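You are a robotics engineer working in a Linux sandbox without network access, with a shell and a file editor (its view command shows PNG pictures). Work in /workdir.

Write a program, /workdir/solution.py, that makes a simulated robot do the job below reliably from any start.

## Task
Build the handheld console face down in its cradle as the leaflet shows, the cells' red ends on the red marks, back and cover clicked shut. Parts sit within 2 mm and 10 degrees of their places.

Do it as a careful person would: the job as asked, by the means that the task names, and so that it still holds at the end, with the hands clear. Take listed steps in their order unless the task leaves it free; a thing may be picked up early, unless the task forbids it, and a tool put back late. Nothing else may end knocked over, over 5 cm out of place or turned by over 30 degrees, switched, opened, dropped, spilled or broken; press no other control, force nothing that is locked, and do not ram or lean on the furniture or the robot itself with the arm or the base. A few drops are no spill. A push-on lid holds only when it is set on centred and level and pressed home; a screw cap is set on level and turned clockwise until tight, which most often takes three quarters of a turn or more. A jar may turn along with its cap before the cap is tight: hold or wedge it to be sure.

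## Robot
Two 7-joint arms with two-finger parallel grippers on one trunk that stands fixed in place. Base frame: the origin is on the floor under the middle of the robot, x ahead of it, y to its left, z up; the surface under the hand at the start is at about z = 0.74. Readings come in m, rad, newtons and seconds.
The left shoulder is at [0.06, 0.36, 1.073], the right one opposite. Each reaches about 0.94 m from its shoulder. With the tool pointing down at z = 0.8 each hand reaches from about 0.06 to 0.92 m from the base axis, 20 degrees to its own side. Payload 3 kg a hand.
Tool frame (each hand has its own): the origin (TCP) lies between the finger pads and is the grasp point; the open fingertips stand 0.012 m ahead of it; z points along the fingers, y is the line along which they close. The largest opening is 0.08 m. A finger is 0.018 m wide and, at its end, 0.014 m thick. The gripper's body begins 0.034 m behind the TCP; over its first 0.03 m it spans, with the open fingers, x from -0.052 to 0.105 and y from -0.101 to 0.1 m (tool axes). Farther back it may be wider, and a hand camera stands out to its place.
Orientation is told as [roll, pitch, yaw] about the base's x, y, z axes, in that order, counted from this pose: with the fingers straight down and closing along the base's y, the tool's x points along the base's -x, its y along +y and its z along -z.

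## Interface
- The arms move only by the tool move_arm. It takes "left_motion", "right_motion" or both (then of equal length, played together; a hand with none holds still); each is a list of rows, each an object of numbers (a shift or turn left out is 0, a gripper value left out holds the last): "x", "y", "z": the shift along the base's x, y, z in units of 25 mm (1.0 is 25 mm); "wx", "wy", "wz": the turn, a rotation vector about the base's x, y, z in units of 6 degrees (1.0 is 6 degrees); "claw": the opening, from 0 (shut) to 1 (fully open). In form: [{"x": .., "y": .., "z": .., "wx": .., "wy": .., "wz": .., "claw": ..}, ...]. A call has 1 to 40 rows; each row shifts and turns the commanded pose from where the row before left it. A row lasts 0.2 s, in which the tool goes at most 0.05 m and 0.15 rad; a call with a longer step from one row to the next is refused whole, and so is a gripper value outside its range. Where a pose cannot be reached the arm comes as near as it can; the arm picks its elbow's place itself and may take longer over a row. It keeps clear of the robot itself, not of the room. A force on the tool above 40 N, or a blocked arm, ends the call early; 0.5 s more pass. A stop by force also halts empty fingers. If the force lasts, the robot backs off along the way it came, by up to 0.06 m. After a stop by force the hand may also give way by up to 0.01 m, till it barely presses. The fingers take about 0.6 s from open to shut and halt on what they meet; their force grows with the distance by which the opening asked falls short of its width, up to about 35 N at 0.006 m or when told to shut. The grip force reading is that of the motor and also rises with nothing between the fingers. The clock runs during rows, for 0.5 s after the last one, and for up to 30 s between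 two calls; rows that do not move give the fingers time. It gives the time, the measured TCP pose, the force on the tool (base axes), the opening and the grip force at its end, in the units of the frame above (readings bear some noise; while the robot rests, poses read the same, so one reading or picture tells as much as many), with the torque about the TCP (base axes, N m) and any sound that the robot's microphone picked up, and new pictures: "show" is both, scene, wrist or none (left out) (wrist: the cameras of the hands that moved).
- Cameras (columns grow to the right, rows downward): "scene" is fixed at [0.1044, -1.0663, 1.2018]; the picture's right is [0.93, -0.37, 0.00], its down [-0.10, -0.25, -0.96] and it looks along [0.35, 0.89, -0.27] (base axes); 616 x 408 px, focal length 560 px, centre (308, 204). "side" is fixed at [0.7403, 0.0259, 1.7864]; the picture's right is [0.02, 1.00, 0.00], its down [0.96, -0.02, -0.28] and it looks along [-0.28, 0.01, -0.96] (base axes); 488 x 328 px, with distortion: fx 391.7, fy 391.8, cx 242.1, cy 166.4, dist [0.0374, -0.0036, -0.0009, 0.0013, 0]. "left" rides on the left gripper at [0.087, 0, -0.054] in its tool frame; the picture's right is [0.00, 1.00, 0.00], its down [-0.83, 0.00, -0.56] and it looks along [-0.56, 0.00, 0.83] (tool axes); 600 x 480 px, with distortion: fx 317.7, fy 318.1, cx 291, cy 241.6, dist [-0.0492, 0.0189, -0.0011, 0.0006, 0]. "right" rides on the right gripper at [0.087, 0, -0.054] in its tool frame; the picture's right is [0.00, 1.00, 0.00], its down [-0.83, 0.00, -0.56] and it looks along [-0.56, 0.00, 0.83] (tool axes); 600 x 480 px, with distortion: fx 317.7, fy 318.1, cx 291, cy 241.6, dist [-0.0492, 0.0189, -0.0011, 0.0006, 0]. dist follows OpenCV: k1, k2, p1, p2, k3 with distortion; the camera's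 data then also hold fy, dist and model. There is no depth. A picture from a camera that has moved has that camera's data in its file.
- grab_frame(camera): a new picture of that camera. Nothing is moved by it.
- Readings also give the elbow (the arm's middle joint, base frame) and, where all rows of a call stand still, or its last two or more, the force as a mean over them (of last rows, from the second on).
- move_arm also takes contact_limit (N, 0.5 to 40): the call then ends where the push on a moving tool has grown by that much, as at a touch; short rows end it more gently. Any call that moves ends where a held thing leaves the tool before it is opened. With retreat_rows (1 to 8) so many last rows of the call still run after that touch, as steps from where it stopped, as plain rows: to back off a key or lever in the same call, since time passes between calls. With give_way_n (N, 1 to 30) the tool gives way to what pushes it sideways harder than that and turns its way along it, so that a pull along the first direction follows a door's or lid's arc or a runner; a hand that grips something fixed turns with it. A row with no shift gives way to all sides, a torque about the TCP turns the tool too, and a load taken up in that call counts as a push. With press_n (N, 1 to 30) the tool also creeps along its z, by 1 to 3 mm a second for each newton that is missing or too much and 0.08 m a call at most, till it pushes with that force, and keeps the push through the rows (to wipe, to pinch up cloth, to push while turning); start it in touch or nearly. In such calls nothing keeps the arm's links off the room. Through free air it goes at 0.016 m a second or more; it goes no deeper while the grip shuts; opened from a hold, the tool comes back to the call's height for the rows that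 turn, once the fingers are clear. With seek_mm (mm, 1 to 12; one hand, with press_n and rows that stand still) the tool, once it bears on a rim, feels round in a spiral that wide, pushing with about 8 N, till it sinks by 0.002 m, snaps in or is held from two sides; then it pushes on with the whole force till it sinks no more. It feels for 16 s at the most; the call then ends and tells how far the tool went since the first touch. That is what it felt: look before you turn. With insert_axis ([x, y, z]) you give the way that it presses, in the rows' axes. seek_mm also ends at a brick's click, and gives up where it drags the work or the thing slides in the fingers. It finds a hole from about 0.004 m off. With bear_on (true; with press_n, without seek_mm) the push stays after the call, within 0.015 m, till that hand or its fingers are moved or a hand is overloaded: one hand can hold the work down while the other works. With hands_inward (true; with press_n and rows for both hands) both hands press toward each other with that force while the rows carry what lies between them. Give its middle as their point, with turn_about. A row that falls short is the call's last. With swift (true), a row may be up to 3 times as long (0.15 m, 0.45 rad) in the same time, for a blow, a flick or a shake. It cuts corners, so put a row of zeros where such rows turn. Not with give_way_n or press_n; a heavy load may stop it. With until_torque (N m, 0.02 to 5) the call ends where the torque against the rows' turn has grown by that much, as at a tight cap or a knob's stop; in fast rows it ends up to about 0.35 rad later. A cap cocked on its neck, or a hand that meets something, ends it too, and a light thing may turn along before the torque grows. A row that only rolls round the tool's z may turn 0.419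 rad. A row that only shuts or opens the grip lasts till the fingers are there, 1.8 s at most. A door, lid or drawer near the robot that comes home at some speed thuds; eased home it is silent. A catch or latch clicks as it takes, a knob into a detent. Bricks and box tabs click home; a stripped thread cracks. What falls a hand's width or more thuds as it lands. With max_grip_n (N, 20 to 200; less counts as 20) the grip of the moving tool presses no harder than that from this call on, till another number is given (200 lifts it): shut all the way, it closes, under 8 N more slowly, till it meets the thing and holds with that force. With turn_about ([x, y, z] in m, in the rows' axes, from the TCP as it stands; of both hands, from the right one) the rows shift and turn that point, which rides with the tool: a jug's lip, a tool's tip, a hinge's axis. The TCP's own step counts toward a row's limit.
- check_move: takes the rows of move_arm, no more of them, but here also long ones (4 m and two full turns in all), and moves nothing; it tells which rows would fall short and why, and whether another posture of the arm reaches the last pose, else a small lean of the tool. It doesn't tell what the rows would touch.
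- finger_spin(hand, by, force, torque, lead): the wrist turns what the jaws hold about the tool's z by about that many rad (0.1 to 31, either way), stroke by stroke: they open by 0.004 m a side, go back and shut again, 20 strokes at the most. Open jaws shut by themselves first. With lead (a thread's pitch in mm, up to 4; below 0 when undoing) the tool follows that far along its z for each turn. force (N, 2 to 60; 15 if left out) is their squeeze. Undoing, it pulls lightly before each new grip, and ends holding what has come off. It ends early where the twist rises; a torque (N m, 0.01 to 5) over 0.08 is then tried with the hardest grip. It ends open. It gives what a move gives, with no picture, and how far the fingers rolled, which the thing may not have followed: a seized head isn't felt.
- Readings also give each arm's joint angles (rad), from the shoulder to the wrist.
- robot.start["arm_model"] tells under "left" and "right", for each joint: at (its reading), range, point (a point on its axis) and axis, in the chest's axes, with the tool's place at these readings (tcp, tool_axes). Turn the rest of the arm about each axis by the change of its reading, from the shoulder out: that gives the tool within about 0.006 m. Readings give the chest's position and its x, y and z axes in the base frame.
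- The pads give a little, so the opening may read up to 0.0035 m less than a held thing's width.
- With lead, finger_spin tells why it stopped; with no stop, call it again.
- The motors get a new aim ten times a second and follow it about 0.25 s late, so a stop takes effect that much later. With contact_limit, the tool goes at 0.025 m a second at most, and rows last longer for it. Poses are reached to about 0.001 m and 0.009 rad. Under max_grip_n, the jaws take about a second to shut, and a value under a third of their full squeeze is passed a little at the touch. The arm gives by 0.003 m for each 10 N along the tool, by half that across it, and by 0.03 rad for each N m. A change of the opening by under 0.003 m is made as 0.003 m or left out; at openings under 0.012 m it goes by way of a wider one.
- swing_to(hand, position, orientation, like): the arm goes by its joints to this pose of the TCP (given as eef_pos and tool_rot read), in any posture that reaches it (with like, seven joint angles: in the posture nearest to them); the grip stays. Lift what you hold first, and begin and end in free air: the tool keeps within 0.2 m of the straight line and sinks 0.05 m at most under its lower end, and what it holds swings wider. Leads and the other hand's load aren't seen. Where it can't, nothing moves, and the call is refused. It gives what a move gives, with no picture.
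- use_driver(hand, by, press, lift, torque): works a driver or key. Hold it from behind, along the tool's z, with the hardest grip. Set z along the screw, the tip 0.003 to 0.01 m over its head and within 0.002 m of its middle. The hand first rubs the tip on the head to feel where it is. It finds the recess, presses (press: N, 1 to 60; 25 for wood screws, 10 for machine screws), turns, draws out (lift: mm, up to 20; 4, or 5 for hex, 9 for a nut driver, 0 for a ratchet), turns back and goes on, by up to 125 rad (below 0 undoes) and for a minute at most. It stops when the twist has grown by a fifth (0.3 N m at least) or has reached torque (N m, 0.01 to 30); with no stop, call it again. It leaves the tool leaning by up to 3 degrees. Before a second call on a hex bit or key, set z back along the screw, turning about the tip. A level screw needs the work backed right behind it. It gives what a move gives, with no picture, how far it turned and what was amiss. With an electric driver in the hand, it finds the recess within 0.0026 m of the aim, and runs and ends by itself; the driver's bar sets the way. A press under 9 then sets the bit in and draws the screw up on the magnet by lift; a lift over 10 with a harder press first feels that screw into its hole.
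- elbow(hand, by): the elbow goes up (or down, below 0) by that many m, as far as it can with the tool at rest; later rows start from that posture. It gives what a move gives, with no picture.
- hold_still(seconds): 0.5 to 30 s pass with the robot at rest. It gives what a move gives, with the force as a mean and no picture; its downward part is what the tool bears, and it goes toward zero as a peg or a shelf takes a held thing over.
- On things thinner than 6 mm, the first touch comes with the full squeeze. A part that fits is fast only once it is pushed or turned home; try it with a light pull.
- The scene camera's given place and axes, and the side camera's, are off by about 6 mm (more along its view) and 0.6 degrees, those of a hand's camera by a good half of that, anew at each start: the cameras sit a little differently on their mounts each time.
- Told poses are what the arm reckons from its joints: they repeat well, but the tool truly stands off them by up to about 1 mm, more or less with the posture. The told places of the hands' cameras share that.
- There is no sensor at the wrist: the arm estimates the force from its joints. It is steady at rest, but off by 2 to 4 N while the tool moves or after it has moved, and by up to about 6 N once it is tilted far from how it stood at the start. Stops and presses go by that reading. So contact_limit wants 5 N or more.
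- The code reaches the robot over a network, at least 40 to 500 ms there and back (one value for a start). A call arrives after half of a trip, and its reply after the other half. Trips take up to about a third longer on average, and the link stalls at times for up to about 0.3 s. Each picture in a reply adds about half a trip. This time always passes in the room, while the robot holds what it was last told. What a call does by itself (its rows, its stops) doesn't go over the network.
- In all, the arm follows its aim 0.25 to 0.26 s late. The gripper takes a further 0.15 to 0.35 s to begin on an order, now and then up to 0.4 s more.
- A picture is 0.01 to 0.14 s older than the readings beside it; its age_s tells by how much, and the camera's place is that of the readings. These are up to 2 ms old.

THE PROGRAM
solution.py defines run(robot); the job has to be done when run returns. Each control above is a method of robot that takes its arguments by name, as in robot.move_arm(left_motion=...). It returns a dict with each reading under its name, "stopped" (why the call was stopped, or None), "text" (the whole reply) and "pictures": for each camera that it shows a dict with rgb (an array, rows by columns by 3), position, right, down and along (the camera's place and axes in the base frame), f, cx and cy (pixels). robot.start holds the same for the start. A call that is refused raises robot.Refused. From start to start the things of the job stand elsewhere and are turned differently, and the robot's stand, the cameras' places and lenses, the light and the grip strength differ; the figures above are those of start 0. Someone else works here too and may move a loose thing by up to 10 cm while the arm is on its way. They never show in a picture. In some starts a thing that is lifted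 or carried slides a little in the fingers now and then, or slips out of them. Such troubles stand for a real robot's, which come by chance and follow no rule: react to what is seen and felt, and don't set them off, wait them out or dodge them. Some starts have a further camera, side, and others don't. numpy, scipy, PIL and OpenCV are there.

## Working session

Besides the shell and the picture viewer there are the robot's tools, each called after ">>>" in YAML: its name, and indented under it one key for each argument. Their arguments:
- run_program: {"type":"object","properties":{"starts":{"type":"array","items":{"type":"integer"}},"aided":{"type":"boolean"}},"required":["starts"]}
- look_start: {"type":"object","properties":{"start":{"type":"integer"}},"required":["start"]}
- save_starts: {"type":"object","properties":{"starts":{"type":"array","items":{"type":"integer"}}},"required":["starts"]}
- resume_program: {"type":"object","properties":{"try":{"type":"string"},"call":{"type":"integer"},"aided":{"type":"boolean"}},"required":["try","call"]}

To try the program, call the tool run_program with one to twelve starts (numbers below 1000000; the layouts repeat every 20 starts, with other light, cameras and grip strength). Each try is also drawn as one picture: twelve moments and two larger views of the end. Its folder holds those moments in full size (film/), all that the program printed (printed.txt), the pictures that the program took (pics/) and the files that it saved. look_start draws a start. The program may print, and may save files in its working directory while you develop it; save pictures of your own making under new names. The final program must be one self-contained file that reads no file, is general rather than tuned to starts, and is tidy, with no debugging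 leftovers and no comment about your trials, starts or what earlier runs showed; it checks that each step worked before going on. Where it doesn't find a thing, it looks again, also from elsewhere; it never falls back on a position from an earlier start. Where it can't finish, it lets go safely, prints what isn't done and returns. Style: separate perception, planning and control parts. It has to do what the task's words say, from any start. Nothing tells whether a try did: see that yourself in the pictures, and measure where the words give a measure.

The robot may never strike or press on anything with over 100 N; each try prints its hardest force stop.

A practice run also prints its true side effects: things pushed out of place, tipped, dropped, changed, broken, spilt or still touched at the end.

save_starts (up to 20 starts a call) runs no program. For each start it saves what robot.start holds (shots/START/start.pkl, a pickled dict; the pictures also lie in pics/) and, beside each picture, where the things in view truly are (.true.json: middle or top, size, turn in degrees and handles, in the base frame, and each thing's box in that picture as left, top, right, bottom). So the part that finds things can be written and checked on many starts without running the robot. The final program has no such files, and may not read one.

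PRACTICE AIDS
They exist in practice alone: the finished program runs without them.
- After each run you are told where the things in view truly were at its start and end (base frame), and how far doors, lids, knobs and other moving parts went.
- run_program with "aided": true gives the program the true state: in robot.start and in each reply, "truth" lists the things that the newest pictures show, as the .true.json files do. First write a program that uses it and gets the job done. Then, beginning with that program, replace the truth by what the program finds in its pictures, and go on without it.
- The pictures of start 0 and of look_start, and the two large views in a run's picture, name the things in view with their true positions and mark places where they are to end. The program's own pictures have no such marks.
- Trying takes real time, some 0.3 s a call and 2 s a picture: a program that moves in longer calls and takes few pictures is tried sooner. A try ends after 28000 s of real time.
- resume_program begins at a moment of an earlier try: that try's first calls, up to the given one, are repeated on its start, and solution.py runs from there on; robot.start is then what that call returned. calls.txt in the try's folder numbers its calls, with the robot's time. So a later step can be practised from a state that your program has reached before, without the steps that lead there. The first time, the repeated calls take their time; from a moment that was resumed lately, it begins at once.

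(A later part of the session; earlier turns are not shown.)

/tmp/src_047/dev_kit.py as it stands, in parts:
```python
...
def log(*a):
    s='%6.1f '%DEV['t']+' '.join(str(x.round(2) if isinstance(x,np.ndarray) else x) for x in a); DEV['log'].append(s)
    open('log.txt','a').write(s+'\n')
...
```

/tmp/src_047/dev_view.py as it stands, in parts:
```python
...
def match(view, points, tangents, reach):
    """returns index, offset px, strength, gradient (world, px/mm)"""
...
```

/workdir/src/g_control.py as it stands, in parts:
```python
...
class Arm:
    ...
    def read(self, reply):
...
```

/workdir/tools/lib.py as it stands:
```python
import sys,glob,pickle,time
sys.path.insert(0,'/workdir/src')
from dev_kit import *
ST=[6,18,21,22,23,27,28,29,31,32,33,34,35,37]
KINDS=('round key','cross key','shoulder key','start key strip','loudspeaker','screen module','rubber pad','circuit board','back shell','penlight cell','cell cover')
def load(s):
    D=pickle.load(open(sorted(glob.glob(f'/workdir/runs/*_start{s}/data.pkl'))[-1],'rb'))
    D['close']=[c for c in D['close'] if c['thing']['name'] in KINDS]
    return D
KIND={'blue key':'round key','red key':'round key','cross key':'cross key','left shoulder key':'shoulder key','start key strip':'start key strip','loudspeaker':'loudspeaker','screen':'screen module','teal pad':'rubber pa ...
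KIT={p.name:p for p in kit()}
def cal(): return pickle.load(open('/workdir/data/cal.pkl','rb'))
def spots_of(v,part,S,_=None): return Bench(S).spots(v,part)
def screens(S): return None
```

```bash
cd /workdir; cat tools/kv.py | head -30; grep -n "LOUDSP" -A200 runs/053_start141/log.txt | grep -E "seen|plan|SCREEN|down" | sed '/SCREEN/q' | cut -c1-130; grep -n "SHORT" -B8 -A3 runs/053_start155/log.txt | cut -c1-200
```

```text
# kv.py RUN tags part [max] [half] [plain]: draws the kept views
from lib import *
def kept(run):
    d=sorted(glob.glob(f'/workdir/runs/{run}' if '_' in run else f'/workdir/runs/*_start{run}'))[-1]
    f=open(d+'/keep.pkl','rb'); K=[]
    while f.peek(1): k=pickle.load(f); K+=k if isinstance(k,list) else [k]
    return K
def views(k): return [unpack(dict(v,rgb=cv2.imdecode(v['rgb'],1)),v['mount'],v['mat']) for v in k['views']]
def bench_of(k):
    B=Bench(k['bench'][-1] if len(k['bench'])>3 else k['bench'][0]); B.shell=k['bench'][0]; B.seated=[KIT[n] for n in k['bench'][1]]; B.boxes=[Solid(p,h) for p,h in k['bench'][2]]; return B
if __name__=='__main__':
    K=kept(sys.argv[1]); tags=sys.argv[2].split(','); parts=sys.argv[3].split(','); rng=[float(x) for x in sys.argv[4].split(':')] if len(sys.argv)>4 else [0,1e9]
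    half=float(sys.argv[5]) if len(sys.argv)>5 else 0; plain=len(sys.argv)>6; ims=[]
    for k in K:
        if k['tag'] in tags and any(p in k.get('part','') for p in parts) and rng[0]<=k['t']<=rng[1]:
            for v in views(k):
                if 'pose' in k and half>=0:
                    part=KIT[k['part']]; im=draw(v,[] if plain else [(part.shape,k['pose'])],carry(k['pose'],part.middle),half or part.shape.radius*1.15+8,330)
                else: im=draw(v,[],size=440)
                ims.append(label(im,'%s %s %.0f'%(k['tag'],k.get('part',''),k['t'])))
    ims=ims[:16]; grid(ims,min(len(ims),4 if half>=0 else 3),'kv'); print(len(ims))
108- 568.0   seen right [ 142.3 -298.8  -11.8] tilt 180 doubt 0.17 sup 0.58 worth 2.97 n3 TRUE [-0.2  0.8 -0. ] tilt 180
109- 568.0   plan restage right w 18 open 22 lean 18>36 yaw 27>120 drop 0.0 tcp [  2.1  -0.3 -11.3] noboxes tight
114- 627.7    down [-0.12  0.47  1.35  0.06  0.25  0.16] [1.1 1.2 0.6] entry 1.0 drop 1.0
115- 638.1   seen right [-118.   -64.4    1.4] tilt 180 doubt 0.12 sup 0.68 worth 4.18 n3 TRUE [-1.8  0.7  0.1] tilt 180
116- 638.1   plan restage right w 18 open 27 lean 36>48 yaw 37>120 drop 0.0 tcp [ 6.2 -2.6 -7.7]  
121- 665.4    down [-0.63 -0.27  1.27 -0.15  0.34 -0.01] [ 0.4 -1.4  5.2] entry 0.5 drop 0.0
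122- 676.6   seen right [-114.3  -69.4    1.7] tilt 180 doubt 0.12 sup 0.59 worth 3.40 n3 TRUE [-1.5 -0.3 -0.2] tilt 180
125- 687.7   plan restage left w 18 open 27 lean 30>42 yaw -75>-120 drop 0.0 tcp [ 5.3 -2.2 -8.3]  
130- 718.0    down [ 0.07  0.42  0.1   0.08 -0.15 -0.31] [-1.5  0.   0.6] entry 0.5 drop 0.0
131- 729.2   seen left [-116.   -52.2    1.8] tilt 180 doubt 0.10 sup 0.61 worth 3.85 n3 TRUE [-0.8  1.4 -0.3] tilt 180
132- 729.2   plan restage left w 18 open 27 lean 30>12 yaw -47>30 drop 0.0 tcp [ 0.   5.3 -7.7]  
137- 759.8    down [ 0.59 -1.01  0.32  0.07  0.11 -0.23] [-1.6  0.   0.6] entry 0.5 drop 0.0
138- 771.1   seen left [-124.2  -53.3    1.8] tilt 180 doubt 0.10 sup 0.64 worth 3.76 n3 TRUE [-0.6  1.6 -0.3] tilt 180
139- 771.1   plan restage left w 18 open 27 lean 36>48 yaw -1>-120 drop 0.0 tcp [ 6.2 -2.6 -7.7]  
144- 800.4    down [-0.39 -0.83  0.25 -0.08  0.26  0.22] [-1.   1.   0.2] entry 0.5 drop 0.0
145- 810.9   seen left [-114.8  -42.2    1.9] tilt 180 doubt 0.10 sup 0.62 worth 3.92 n3 TRUE [-0.9  1.4 -0.3] tilt 180
146- 818.1   plan restage right w 18 open 27 lean 30>0 yaw 36>15 drop 0.0 tcp [ 5.3  0.  -7.7]  
151- 839.6    down [-0.2   0.43  0.39  0.08  0.01 -0.15] [0.9 0.2 1.9] entry 0.5 drop 0.0
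152- 851.0   seen right [-123.4  -40.6    1.9] tilt 180 doubt 0.10 sup 0.64 worth 4.03 n3 TRUE [-1.3  0.8 -0.3] tilt 180
153- 851.0   plan restage right w 18 open 27 lean 30>42 yaw 128>135 drop 0.0 tcp [-2.  -4.9 -7.7]  
158- 876.9    down [ 0.33 -0.13 -0.09 -0.12  0.08 -0.04] [ 1.6 -0.7 -0.7] entry 0.5 drop 0.0
159- 887.6   seen right [-114.2  -45.5    1.2] tilt 180 doubt 0.13 sup 0.70 worth 3.86 n3 TRUE [-1.5  0.7  0.4] tilt 180
160- 893.8   plan restage left w 18 open 27 lean 18>0 yaw -105>-45 drop 0.0 tcp [ 3.   0.  -7.8]  
165- 919.1    down [ 0.09 -0.11  0.33  0.26 -0.07 -0.13] [-0.5  0.6  3.4] entry 0.5 drop 0.0
166- 932.2   seen left [-121.6  -39.     1.8] tilt 180 doubt 0.09 sup 0.64 worth 3.67 n3 TRUE [-1.1  1.2 -0.2] tilt 180
167- 932.2   plan restage left w 18 open 27 lean 6>0 yaw -115>165 drop 0.0 tcp [-0.  -1.  -8.2]  
172- 959.0    down [ 0.5  -0.03 -0.45  0.2  -0.05  0.12] [-1.8  0.3  0.5] entry 0.5 drop 0.0
173- 970.5   seen left [-120.3  -39.8    1.7] tilt 180 doubt 0.09 sup 0.63 worth 3.64 n3 TRUE [-1.5  1.  -0.1] tilt 180
174- 977.6   plan restage right w 18 open 27 lean 36>24 yaw 33>45 drop 0.0 tcp [ 0.   6.7 -7.7]  
179-1001.5    down [ 0.37  0.1   0.8  -0.16 -0.04 -0.03] [ 2.3  0.3 -0.2] entry 0.5 drop 0.0
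180-1012.7   seen right [-131.3  -43.     1.5] tilt 180 doubt 0.09 sup 0.65 worth 3.93 n3 TRUE [-1.4  1.2  0. ] tilt 180
181-1012.7   plan restage right w 18 open 27 lean 30>12 yaw 48>45 drop 0.0 tcp [-0.  -5.3 -7.7]  
186-1036.2    down [-0.27  0.44  0.32  0.05 -0.24  0.28] [1.2 0.9 0.9] entry 0.5 drop 0.0
187-1048.3   seen right [-118.7  -36.6    1.7] tilt 180 doubt 0.12 sup 0.65 worth 3.77 n3 TRUE [-1.   0.8 -0.1] tilt 180
188-1048.3   plan restage right w 18 open 27 lean 36>48 yaw -36>120 drop 0.0 tcp [-2.6 -6.2 -7.7]  
193-1087.9    down [-0.41 -0.82 -0.48  0.18 -0.1   0.08] [ 1.6 -0.5  2. ] entry 0.5 drop 0.0
194-1098.8   seen right [-114.4  -39.7    1.6] tilt 180 doubt 0.13 sup 0.68 worth 4.15 n3 TRUE [-1.4  0.9 -0. ] tilt 180
195-1098.8   plan restage right w 18 open 27 lean 12>18 yaw 140>120 drop 0.0 tcp [-2.  0. -8.]  
200-1123.4    down [-0.34 -0.51 -0.52 -0.   -0.04  0.07] [0.2 2.6 0.7] entry 0.5 drop 0.0
201-1135.5   seen right [-121.6  -38.8    1.9] tilt 180 doubt 0.10 sup 0.63 worth 3.69 n3 TRUE [-1.1  1.  -0.3] tilt 180
202-1135.5   plan restage right w 18 open 27 lean 30>42 yaw 63>75 drop 0.4 tcp [ 5.4  2.2 -8.7]  
207-1158.6    down [ 0.81 -0.28  0.84  0.03  0.02  0.03] [ 2.  -0.4 -0.8] entry 1.0 drop 1.0
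208-1169.6   seen right [-120.   -49.6    2. ] tilt 180 doubt 0.11 sup 0.65 worth 3.82 n3 TRUE [-1.8  0.9 -0.4] tilt 180
209-1176.0   plan restage left w 18 open 27 lean 12>6 yaw -91>-90 drop 0.0 tcp [-2.  0. -8.]  
214-1195.3    down [-0.42  0.33  0.42  0.02 -0.1  -0.06] [-1.9  0.3  1.5] entry 0.5 drop 0.0
215-1207.5   seen left [-120.   -51.2    1.6] tilt 180 doubt 0.10 sup 0.63 worth 3.59 n3 TRUE [-0.7  1.4  0. ] tilt 180
216-1207.5   plan restage left w 18 open 27 lean 6>0 yaw -130>-120 drop 0.0 tcp [-1.   0.  -8.2]  
221-1231.8    down [-0.3  -0.32  0.5  -0.05 -0.03 -0.1 ] [-0.1 -0.1  1.5] entry 0.5 drop 0.0
222-1243.4   seen left [-121.2  -50.2    1.6] tilt 180 doubt 0.11 sup 0.64 worth 3.81 n3 TRUE [-0.6  1.5 -0. ] tilt 180
223-1243.4   plan restage left w 18 open 27 lean 30>30 yaw -177>-105 drop 0.0 tcp [-5.3  0.  -7.7]  
228-1274.2    down [ 0.64 -0.46 -0.2   0.07  0.25 -0.08] [-0.2  0.5  1. ] entry 0.5 drop 0.0
229-1287.0   seen left [-117.3  -45.6    2.9] tilt 115 doubt 0.23 sup 0.53 worth 2.34 n3 TRUE [-1.2  1.3  0.4] tilt 113
230-1287.0   plan restage left w 18 open 27 lean 49>30 yaw -109>-105 drop 0.0 tcp [  1.3 -10.    6. ]  
235-1310.6    down [ 0.14 -0.03 -0.2  -0.14 -0.02 -0.01] [-0.5 -0.4  0.9] entry 0.5 drop 0.0
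236-1323.5   seen left [-119.1  -44.3   -5.6] tilt 0 doubt 0.12 sup 0.56 worth 4.89 n3 TRUE [-0.6  0.6 -0.8] tilt 0
237-1323.5   plan SEAT left w 13.8 open 22.8 lean 0>0 yaw -85>-75 drop 5.7 tcp [ 0.   0.  17.8]  
246-1346.1    down [0.01 0.04 6.93 0.17 0.05 0.37] [-0.6  0.2 -1. ] entry 7.0 drop 7.0
249-1357.2 SCREEN
46- 258.0   nothing at [ 139.84 -279.65  -13.  ]
47- 269.2   seen right [-156.1  -40.5   -0.7] tilt 90 doubt 0.79 sup 0.14 worth -1.03 n3 TRUE [ 295.1 -233.8  -14. ] tilt 0
48- 282.0   seen right [-143.4   88.     7.8] tilt 48 doubt 0.70 sup 0.28 worth -1.91 n3 TRUE [ 279.3 -367.3  -25.5] tilt 0
49- 294.5   seen right [-135.   178.2   13.3] tilt 90 doubt 0.69 sup 0.18 worth -2.28 n3 TRUE [ 279.6 -457.5  -27.4] tilt 0
50- 320.4   leaflet 45.5 215.5
51- 350.0   seen left [-152.9  -40.2   -0.9] tilt 90 doubt 0.83 sup 0.13 worth -1.66 n6 TRUE [ 291.8 -234.1  -13.8] tilt 0
52- 398.8   seen right [ 138.9 -279.7  -20.8] tilt 0 doubt 0.37 sup 0.60 worth 2.45 n5 TRUE [0.7 0.5 0.7] tilt 0
53- 398.8   plan restage right w 28 open 37 lean 0>0 yaw -9>15 drop 0.0 tcp [-0.8  5.9 18.8]  
54: 412.0    SHORT right [ 292.9 -196.4  840.4] [-442.55  103.12   53.09   -2.01   -3.66   28.56] -60 [1.389, -0.276, -1.037, 3.033, -0.986, 0.335, 0.979]
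55- 415.7    refined [ 0.5   0.05  0.   -0.   -0.   -0.  ] 0.52
56- 420.1    settle 0 [-0.1   0.14 -0.2 ] [-0.13 -0.09  0.39] 0.0 
57- 422.3    gripped 26.4 of 28.0 19.9
```

```bash
cd /workdir; cat > tools/x5.py <<'E'
# x5.py RUNGLOB: chains of restagings: seen tilt/true tilt, lean a>b
import glob,re,sys,collections
steps=collections.defaultdict(list)
for d in sorted(glob.glob('/workdir/runs/'+sys.argv[1])):
    try: L=open(d+'/log.txt').read().split('\n')
    except FileNotFoundError: continue
    cur=None; ch={}
    for l in L:
        m=re.match(r'\s*[\d.]+ ([A-Z ]+)$',l)
        if m: cur=m[1]; ch[cur]=[]
        m=re.search(r'seen \w+ .* tilt (\d+) doubt [\d.]+ sup ([\d.]+) worth ([-\d.]+).*?(?:tilt (\d+))?$',l)
        if m and cur and float(m[2])+0.1*float(m[3])>0.3: ch[cur].append('%s/%s'%(m[1],m[4]))
        m=re.search(r'plan (\w+) \w+ w ([\d.]+) .*lean (\d+)>(\d+)',l)
        if m and cur: ch[cur].append('S' if m[1]=='SEAT' else '(w%s %s>%s)'%(m[2],m[3],m[4]))
    for p,c in ch.items():
        n=sum(x[0]=='(' for x in c); steps[p].append(n)
        if any(x[0] not in '(S' and int(x.split('/')[0])>40 for x in c) and n<15: print(d[-12:].replace('start',''),p[:9],' '.join(c))
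print({p:max(v) for p,v in steps.items()})
E
python3 tools/x5.py '0[45][34679]_*'
```

```text
/043_78 CROSS KEY 64/65 (w28 46>18) 0/0 S 0/0 S 180/180 (w7.7 12>12) 180/180 (w22.6 30>54) 0/0 S
/043_78 LEFT SHOU 91/90 (w10 15>0) 96/90 (w31 48>30) 0/0 S
/043_78 LOUDSPEAK 114/113 (w18 48>30) 0/0 S
/043_86 RIGHT SHO 180/180 (w31 48>30) 90/90 (w31 30>42) 0/0 S 0/0 S
/043_86 LOUDSPEAK 114/113 (w18 24>48) 0/0 S
/043_87 RIGHT SHO 0/0 (w31 0>0) 0/0 90/0 0/0 S
/043_87 START KEY 90/74 76/74 77/74 (w32 11>48) 0/0 S
/043_88 CROSS KEY 51/51 (w28 51>0) 0/0 S 0/0 S
/043_88 RIGHT SHO 180/180 (w31 24>48) 90/90 (w31 54>24) 180/180 (w31 24>36) 90/90 (w31 36>30) 180/180 (w9 54>36) 90/90 (w31 12>42) 0/0 S 0/0 S
/043_88 START KEY 77/74 (w1.3 15>15) 77/74 (w32 29>36) 0/0 S
/043_89 RIGHT SHO 54/54 (w9 38>18) 0/0 S
/043_90 RIGHT SHO 90/90 (w26 18>30) 90/90 (w26 48>30) 0/0 S
/043_91 START KEY 73/74 (w32 13>48) 0/0 S
/043_98 CROSS KEY 64/65 (w28 52>12) 0/0 S
/043_98 RIGHT SHO 91/90 (w10 17>0) 90/90 (w31 30>42) 0/0 S
/043_98 LOUDSPEAK 115/113 (w18 49>30) 0/0 S
046_101 LOUDSPEAK 175/180 (w18 19>48) 117/114 (w18 27>42) 0/0 S
046_103 BLUE KEY 76/77 (w13 22>48) 0/0 S
046_103 START KEY 74/74 (w32 20>48) 0/0 S
/046_92 RIGHT SHO 91/90 (w26 25>42) 0/0 S
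/046_94 START KEY 75/74 (w32 45>30) 0/0 S
/046_95 LEFT SHOU 92/90 (w10 2>0) 90/90 (w26 36>42) 0/0 S
/046_97 RIGHT SHO 93/90 (w31 15>48) 0/0 S
/046_99 COVER 20/20 (w44 20>0) 0/0 S (w64 49>60) 180/180 (w64 36>60) 180/180 (w64 54>42) 180/180 (w64 48>36) 90/90 (w64 42>48) 0/0 S
047_106 LEFT SHOU 176/180 (w31 28>48) 90/90 (w31 36>30) 0/0 S
047_106 LOUDSPEAK 114/113 (w18 30>42) 0/0 S
047_107 START KEY 90/74 73/74 (w32 19>48) 0/0 S
047_108 CROSS KEY 51/51 (w28 51>0) 51/51 (w28 33>18) 0/0 S
047_108 RIGHT SHO 180/180 (w26 24>48) 90/90 (w26 36>42) 90/90 (w26 24>42) 0/0 S
047_108 START KEY 77/74 (w1.3 14>14) 73/74 (w32 19>48) 0/0 S
047_109 RIGHT SHO 54/54 (w9 38>18) 0/0 S 0/0 S
047_110 RIGHT SHO 93/90 (w26 51>30) 180/180 (w31 48>30) 92/90 (w31 38>30) 0/0 S
047_111 START KEY 72/74 (w32 12>48) 74/74 (w32 50>24) 0/0 S
047_112 RIGHT SHO 91/90 (w26 25>48) 0/0 S
047_114 START KEY 77/74 (w32 47>30) 0/0 S 90/74 (w32 12>54) 0/0 S
047_115 RED KEY 0/0 S 42/43
047_115 LEFT SHOU 90/90 (w10 0>0) 90/90 (w26 30>42) 92/90 (w26 32>42) 180/180 (w31 48>30) 90/90 (w31 30>30) 0/0 S
049_121 LOUDSPEAK 180/180 (w18 12>48) 115/113 (w18 25>48) 0/0 S
049_129 LEFT SHOU 0/0 S 90/0 (w31 30>42) 96/90 (w26 36>30) 90/90 (w26 36>12) 90/90 (w26 6>42) 90/90 (w26 30>42) 180/180 (w31 24>48) 90/90 (w31 30>6) 90/90 (w31 12>12) 90/90 (w31 30>30) 0/0 S
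049_129 RIGHT SHO 53/53 (w9 36>18) 0/0 S
049_130 RIGHT SHO 90/90 (w26 18>48) 180/180 (w31 48>30) 90/90 (w31 30>24) 180/180 (w31 24>42) 90/90 (w31 18>24) 90/90 (w31 30>42) 180/180 (w31 24>30) 90/90 (w26 18>12) 91/90 (w26 49>30) 0/0 S
049_131 LEFT SHOU 0/0 (w31 0>0) 90/90 (w10 0>0) 92/90 (w31 44>30) 0/0 S
049_131 START KEY 72/74 (w32 12>48) 0/0 S
049_132 LEFT SHOU 92/90 (w26 20>48) 101/90 (w31 23>42) 180/180 (w31 48>30) 90/90 (w31 18>24) 90/90 (w31 30>42) 0/0 S
049_134 START KEY 75/74 (w32 45>30) 0/0 S
049_135 RIGHT SHO 90/90 (w10 0>0) 90/90 (w26 30>42) 0/0 S
049_137 RIGHT SHO 93/90 (w31 15>48) 0/0 S
049_138 CROSS KEY 64/65 (w28 52>12) 0/0 S
049_138 RIGHT SHO 89/90 (w10 17>0) 90/90 (w31 48>24) 90/90 (w31 36>30) 0/0 S
049_138 LOUDSPEAK 116/113 (w18 32>42) 0/0 S
053_143 BLUE KEY 78/77 72/77 (w13 30>42) 0/0 S
053_143 START KEY 74/74 (w32 20>48) 0/0 S
053_144 START KEY 90/74 77/74 90/74
053_146 LEFT SHOU 180/180 (w31 48>30) 90/90 (w31 36>30) 0/0 S
053_146 LOUDSPEAK 124/113 (w18 28>48) 0/0 S
053_147 START KEY 88/74 74/74 (w32 14>48) 0/0 S
053_150 RIGHT SHO 93/90 (w26 51>30) 180/180 (w31 48>30) 94/90 (w31 28>42) 0/0 S
053_151 START KEY 71/74 (w32 11>48) 0/0 S
053_155 LEFT SHOU 92/90 (w10 2>0) 92/90 (w10 2>0) 90/90 (w9.0 18>18) 93/90 (w10 7>6) 90/90 (w26 36>42) 0/0 S
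053_157 LEFT SHOU 90/90 (w31 18>48) 0/0 S
053_161 LOUDSPEAK 180/180 (w18 12>36) 180/180 (w18 36>48) 180/180 (w18 24>48) 180/180 (w18 24>36) 115/114 (w18 32>42) 0/0 S
{'BLUE KEY': 1, 'RED KEY': 1, 'CROSS KEY': 3, 'LEFT SHOULDER KEY': 9, 'RIGHT SHOULDER KEY': 9, 'START KEY STRIP': 2, 'LOUDSPEAKER': 18, 'SCREEN': 1, 'TEAL PAD': 1, 'PURPLE PAD': 1, 'CIRCUIT BOARD': 1, 'BACK SHELL': 1, 'NEAR CELL': 3, 'FAR CELL': 2, 'COVER': 6, '  REVERSED': 0}
```

```bash
cd /workdir; ls; wc -l src/*; ls runs 2>/dev/null | tail -5; cat src/h_scout.py
```

```text
data
exp
pics
runs
shots
solution.py
src
start0
tools
view
   215 src/a_geom.py
   187 src/b_models.py
    27 src/c_hand.py
   228 src/d_vision.py
    51 src/dev_kit.py
   134 src/dev_view.py
   476 src/e_find.py
   390 src/f_plan.py
   226 src/g_control.py
   189 src/h_scout.py
   274 src/i_job.py
  2397 total
053_start150
053_start151
053_start155
053_start157
053_start161
from g_control import *

# ======================================================================
# Control: looking round the bench.
# ======================================================================


def apart(a, b):
    return np.linalg.norm((a - b)[:2])


class Scout:
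    """Takes the cameras where they are needed, and keeps the bench's picture up to date."""

    def __init__(self, crew):
        self.crew, self.bench = crew, crew.bench
        self.overview, self.emptied = [], []

    def get_bearings(self):
        """Finds the front shell in its cradle, gauges both cameras on it, and looks over the bench."""
        height = self.bench.cradle[2, 3]
        for side, x, y in (('right', 620, 0), ('left', 620, 120), ('right', 620, -160), ('left', 520, 0)):
            self.crew.use(side)
            likeness, shell = spot_shell(self.crew.view_from(looking(np.array([x, y, height]), 400, 0, 12)), height)
            if likeness > 0.5:
                self.bench.cradle = self.bench.shell = shell
                self.bench.cradle = self.bench.shell = self.gauge('right')
                error = (self.gauge('left') - self.bench.cradle)[:3, 3]
                log('left off by', error)  #dev
                self.crew.arm.correct(-error)
                self.survey()
                return True
        raise Setback('the front shell was not found')

    def gauge(self, side):
        """Measures how an arm's camera is mounted, and gives the shell's pose as that arm reckons it."""
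        arm = self.crew.use(side)
        for distance in (175, 195, 160):
            poses = viewpoints(side, self.crew.site(), arm.aim, carry(self.bench.cradle, 5 * EZ), distance, 6, 0.4)
            views = [self.crew.view_from(pose) for pose in poses]
            shell, arm.mount, support = shell_and_mount(views, self.bench.cradle, LENS)
            if support > 0.3:
                arm.mat_colour = mat_colour(views[0], shell)
                error = self.feel_board(self.clear_place([side])) - BOARD - shell[2, 3]
                log(side, 'shell', shell[:3, 3], round(yaw_of(shell), 2), 'support %.2f' % support, 'touch-vision %.2f' % error, tw(LENS, arm.mount))  #dev
                shell, arm.mount = calibrate(views, FRONT_SHELL, shifted(shell, error * EZ), shifted(arm.mount, -error * EZ),
                                             (3, 3, 2, 2), 0.01)
                log('   then', shell[:3, 3], tw(LENS, arm.mount))  #dev
                return shell
        raise Setback('the front shell could not be measured')

    def feel_board(self, place):
        """The height of the board at a place, felt with shut fingertips."""
        arm = self.crew.arm
        hand = hand_pose(place + TIP * EZ)
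        hand = hand @ turn(EZ, swing(arm.side, hand) / 2)
        self.crew.go(shifted(hand, 55 * EZ))
        arm.grip(0)
        arm.move(shifted(hand, 4 * EZ), step=8, rest=3)
        free = arm.force[2]
        arm.move(shifted(hand, -1 * EZ), step=0.35, gain=0)
        pressed = any(arm.bear_down(2) > free + 4 for _ in range(3))
        height = arm.pose[2, 3] - TIP
        log('   touch', round(height, 2), round(free, 1), arm.force)  #dev
        arm.move(shifted(hand, 55 * EZ), step=15)
        if not pressed:
            raise Setback('the board was not felt')
        return height

    def look_down(self, place, distance, screens=()):
        """A picture of a place from above, or None if no arm can take one."""
        for pose in self.crew.viewpoints(place, distance, 1):
            view = self.crew.view_from(pose)
            self.bench.note(view, screens)
            return view
        return None

    def clear_place(self, sides):
        """A place on the board with nothing round it."""
        side = self.crew.arm.side
        for room in (40, 40, 35, 30, 25, 25):
            place = free_places(self.bench, sides, self.bench.cradle[:3, 3])[0]
            if self.look_down(place, 190) and all(solid.distance(place + 3 * EZ) > room for solid in self.bench.boxes):
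                self.crew.use(side)
                return place
        raise Setback('the board has no free place')

    def survey(self):
        """Looks over the whole bench from above."""
        self.overview, self.emptied = [], []
        for side in self.crew.sides():
            arm = self.crew.use(side)
            for x, y in ((-130, 100), (60, 100), (60, 300), (-130, 300)):
                target = carry(self.bench.cradle, (x, y * np.sign(SHOULDER[side][1]), BOARD))
                for pose in viewpoints(side, self.crew.site(), arm.aim, target, 290, 1):
                    self.overview.append(self.crew.view_from(pose))
        self.bench.leaflet = find_leaflet(self.overview, self.bench.cradle)
        log('  leaflet', self.bench.leaflet.pose[1, 3], self.bench.leaflet.half[1])  #dev
        for view in self.overview:
            self.bench.note(view)
        keep('survey', views=self.overview)  #dev

    def leads(self, part):
        """The places where the last survey showed something like the part, the likeliest first."""
        places = []
        for spot in sorted(sum((self.bench.spots(view, part) for view in self.overview), []), key=lambda s: s.doubt):
            if spot.doubt < 1.5 and all(apart(spot.middle, place) > 20 for place in places + self.emptied):
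                places.append(spot.middle)
        return places[:4]

    def find(self, part, place, expected, strayed, wary):
        """The part's pose. It is sought at its likely place first, then ever more closely all over the bench.

        A part that may have strayed is sought in the console too, where less of it shows. A wary search takes more pictures.
        """
        for count, least in ((3 + 2 * wary, 0.45), (5, 0.43), (6, 0.35)):
            mistaken = []
            places = [place] * (place is not None) + [carry(self.bench.shell, 12 * EZ)] * strayed + self.leads(part)
            for number, there in enumerate(places):
                sighting = self.examine(part, there, None if number else expected, count, mistaken, strayed)
                if sighting and sighting.support + 0.1 * sighting.worth + 0.11 * self.bench.on_console(sighting.pose[:3, 3]) > least:
                    return self.bench.rested(part, sighting.pose)
            self.survey()
            strayed = True
        raise DeadEnd(f'the {part.name} was not found')

    def home_in(self, part, place, near_console, mistaken):
        """A picture from over what looks most like the part near a place, and its spot in it; or None."""
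        for _ in range(3):
            top = self.look_down(place, 160 + part.shape.radius)
            spots = [spot for spot in (self.bench.spots(top, part, near_console) if top else [])
                     if spot.doubt < 1.3 + 0.5 * near_console and all(apart(spot.middle, other) > 12 for other in mistaken)]
            spots = [spot for spot in spots if apart(spot.middle, place) < 140]
            if not spots:
                log('  nothing at', place - self.bench.cradle[:3, 3]); keep('nothing', part=part.name, near=near_console, place=place, views=[top] if top else [])  #dev
                return None
            spot = min(spots, key=lambda s: s.doubt + apart(s.middle, place) / 200)
            step, place = apart(spot.middle, place), spot.middle
            if step < 25:
                break
        return top, spot

    def examine(self, part, place, expected, count, mistaken, strayed):
        """The best sighting, from so many sides, of what looks most like the part near a place; or None."""
        radius = part.shape.radius
        near_console = strayed and self.bench.off_console(place) < radius + 15
        found = self.home_in(part, place, near_console, mistaken)
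        if not found:
            return None
        top, spot = found
        place, arm = spot.middle, self.crew.arm
        mistaken.append(place)
        poses = self.crew.viewpoints(place, 110 + radius, count + near_console)
        views, spots = ([top], [spot]) if self.crew.arm is arm else ([], [])
        for pose in poses[len(views):]:
            views.append(self.crew.view_from(pose))
            spots.append(self.bench.spot_at(views[-1], part, place, near_console))
        if not any(spots):
            log('  lost from sight at', place - self.bench.cradle[:3, 3]); keep('lost', part=part.name, views=views, place=place, near=near_console)  #dev
            return None
        sighting = locate(views, spots, part, place, self.bench.blockers(place, radius), expected, near_console)[0]
        self.bench.note(top, part.shape.placed(sighting.pose))
        log('  seen', self.crew.arm.side, carry(inverse(self.bench.shell), sighting.pose[:3, 3]).round(1), 'tilt %.0f doubt %.2f sup %.2f worth %.2f n%d' % (tilt_of(sighting.pose), spot.doubt, sighting.support, sighting.worth, len(views)), off_truth(part, sighting.pose)); keep('seen', part=part.name, views=views, pose=sighting.pose, near=near_console, place=place, expected=expected)  #dev
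        return sighting

    def close_pair(self, hand, solids=()):
        """Two pictures taken with the hand turned as at this pose, the second from just over it."""
        site, side = self.crew.site(solids), self.crew.arm.side

        def lifted(pose):
            return shifted(pose, max(0, 4 - site.headroom(pose)) * EZ)

        near = lifted(hand)
        options = [lifted(near @ frame(step)) for step in ((-55, 0, -15), (-30, 0, -40), (0, 0, -60), (20, 0, -30))]
        far = next((pose for pose in options if in_reach(side, pose) and gap_between(pose, near)[0] < 90), near)
        return [self.crew.view_from(far, solids), self.crew.view_from(near, solids)]

    def look_at_seat(self, part, least):
        """The pose of the part if it shows in or just over its seat with at least so much support, or else None."""
        seat = self.bench.shell @ part.seat
        poses = self.crew.viewpoints(carry(seat, part.size[2] * EZ), 115 + part.shape.radius, 3)
        views = [self.crew.view_from(pose, part.shape.placed(shifted(seat, 15 * EZ))) for pose in poses]
        self.bench.follow_shell(views, part.shape.placed(seat))
        seat = self.bench.shell @ part.seat
        _, support, pose = sighting_near(views, part, seat, self.bench.blockers(seat[:3, 3], part.shape.radius))
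        keep('check', part=part.name, views=views, pose=pose, shell=self.bench.shell); error = inverse(seat) @ pose  #dev
        log('  CHECK', (carry(error, part.middle) - part.middle).round(2), tw(np.eye(4), error)[3:].round(1), '%.2f' % support, 'col %.2f' % colours_shown(views[0], part, pose), off_truth(part, seat))  #dev
        marked = not part.marks or marks_shown(views, part, pose) > 0.3
        return pose if support > least and marked and colours_shown(views[0], part, pose) > 0.55 else None
```

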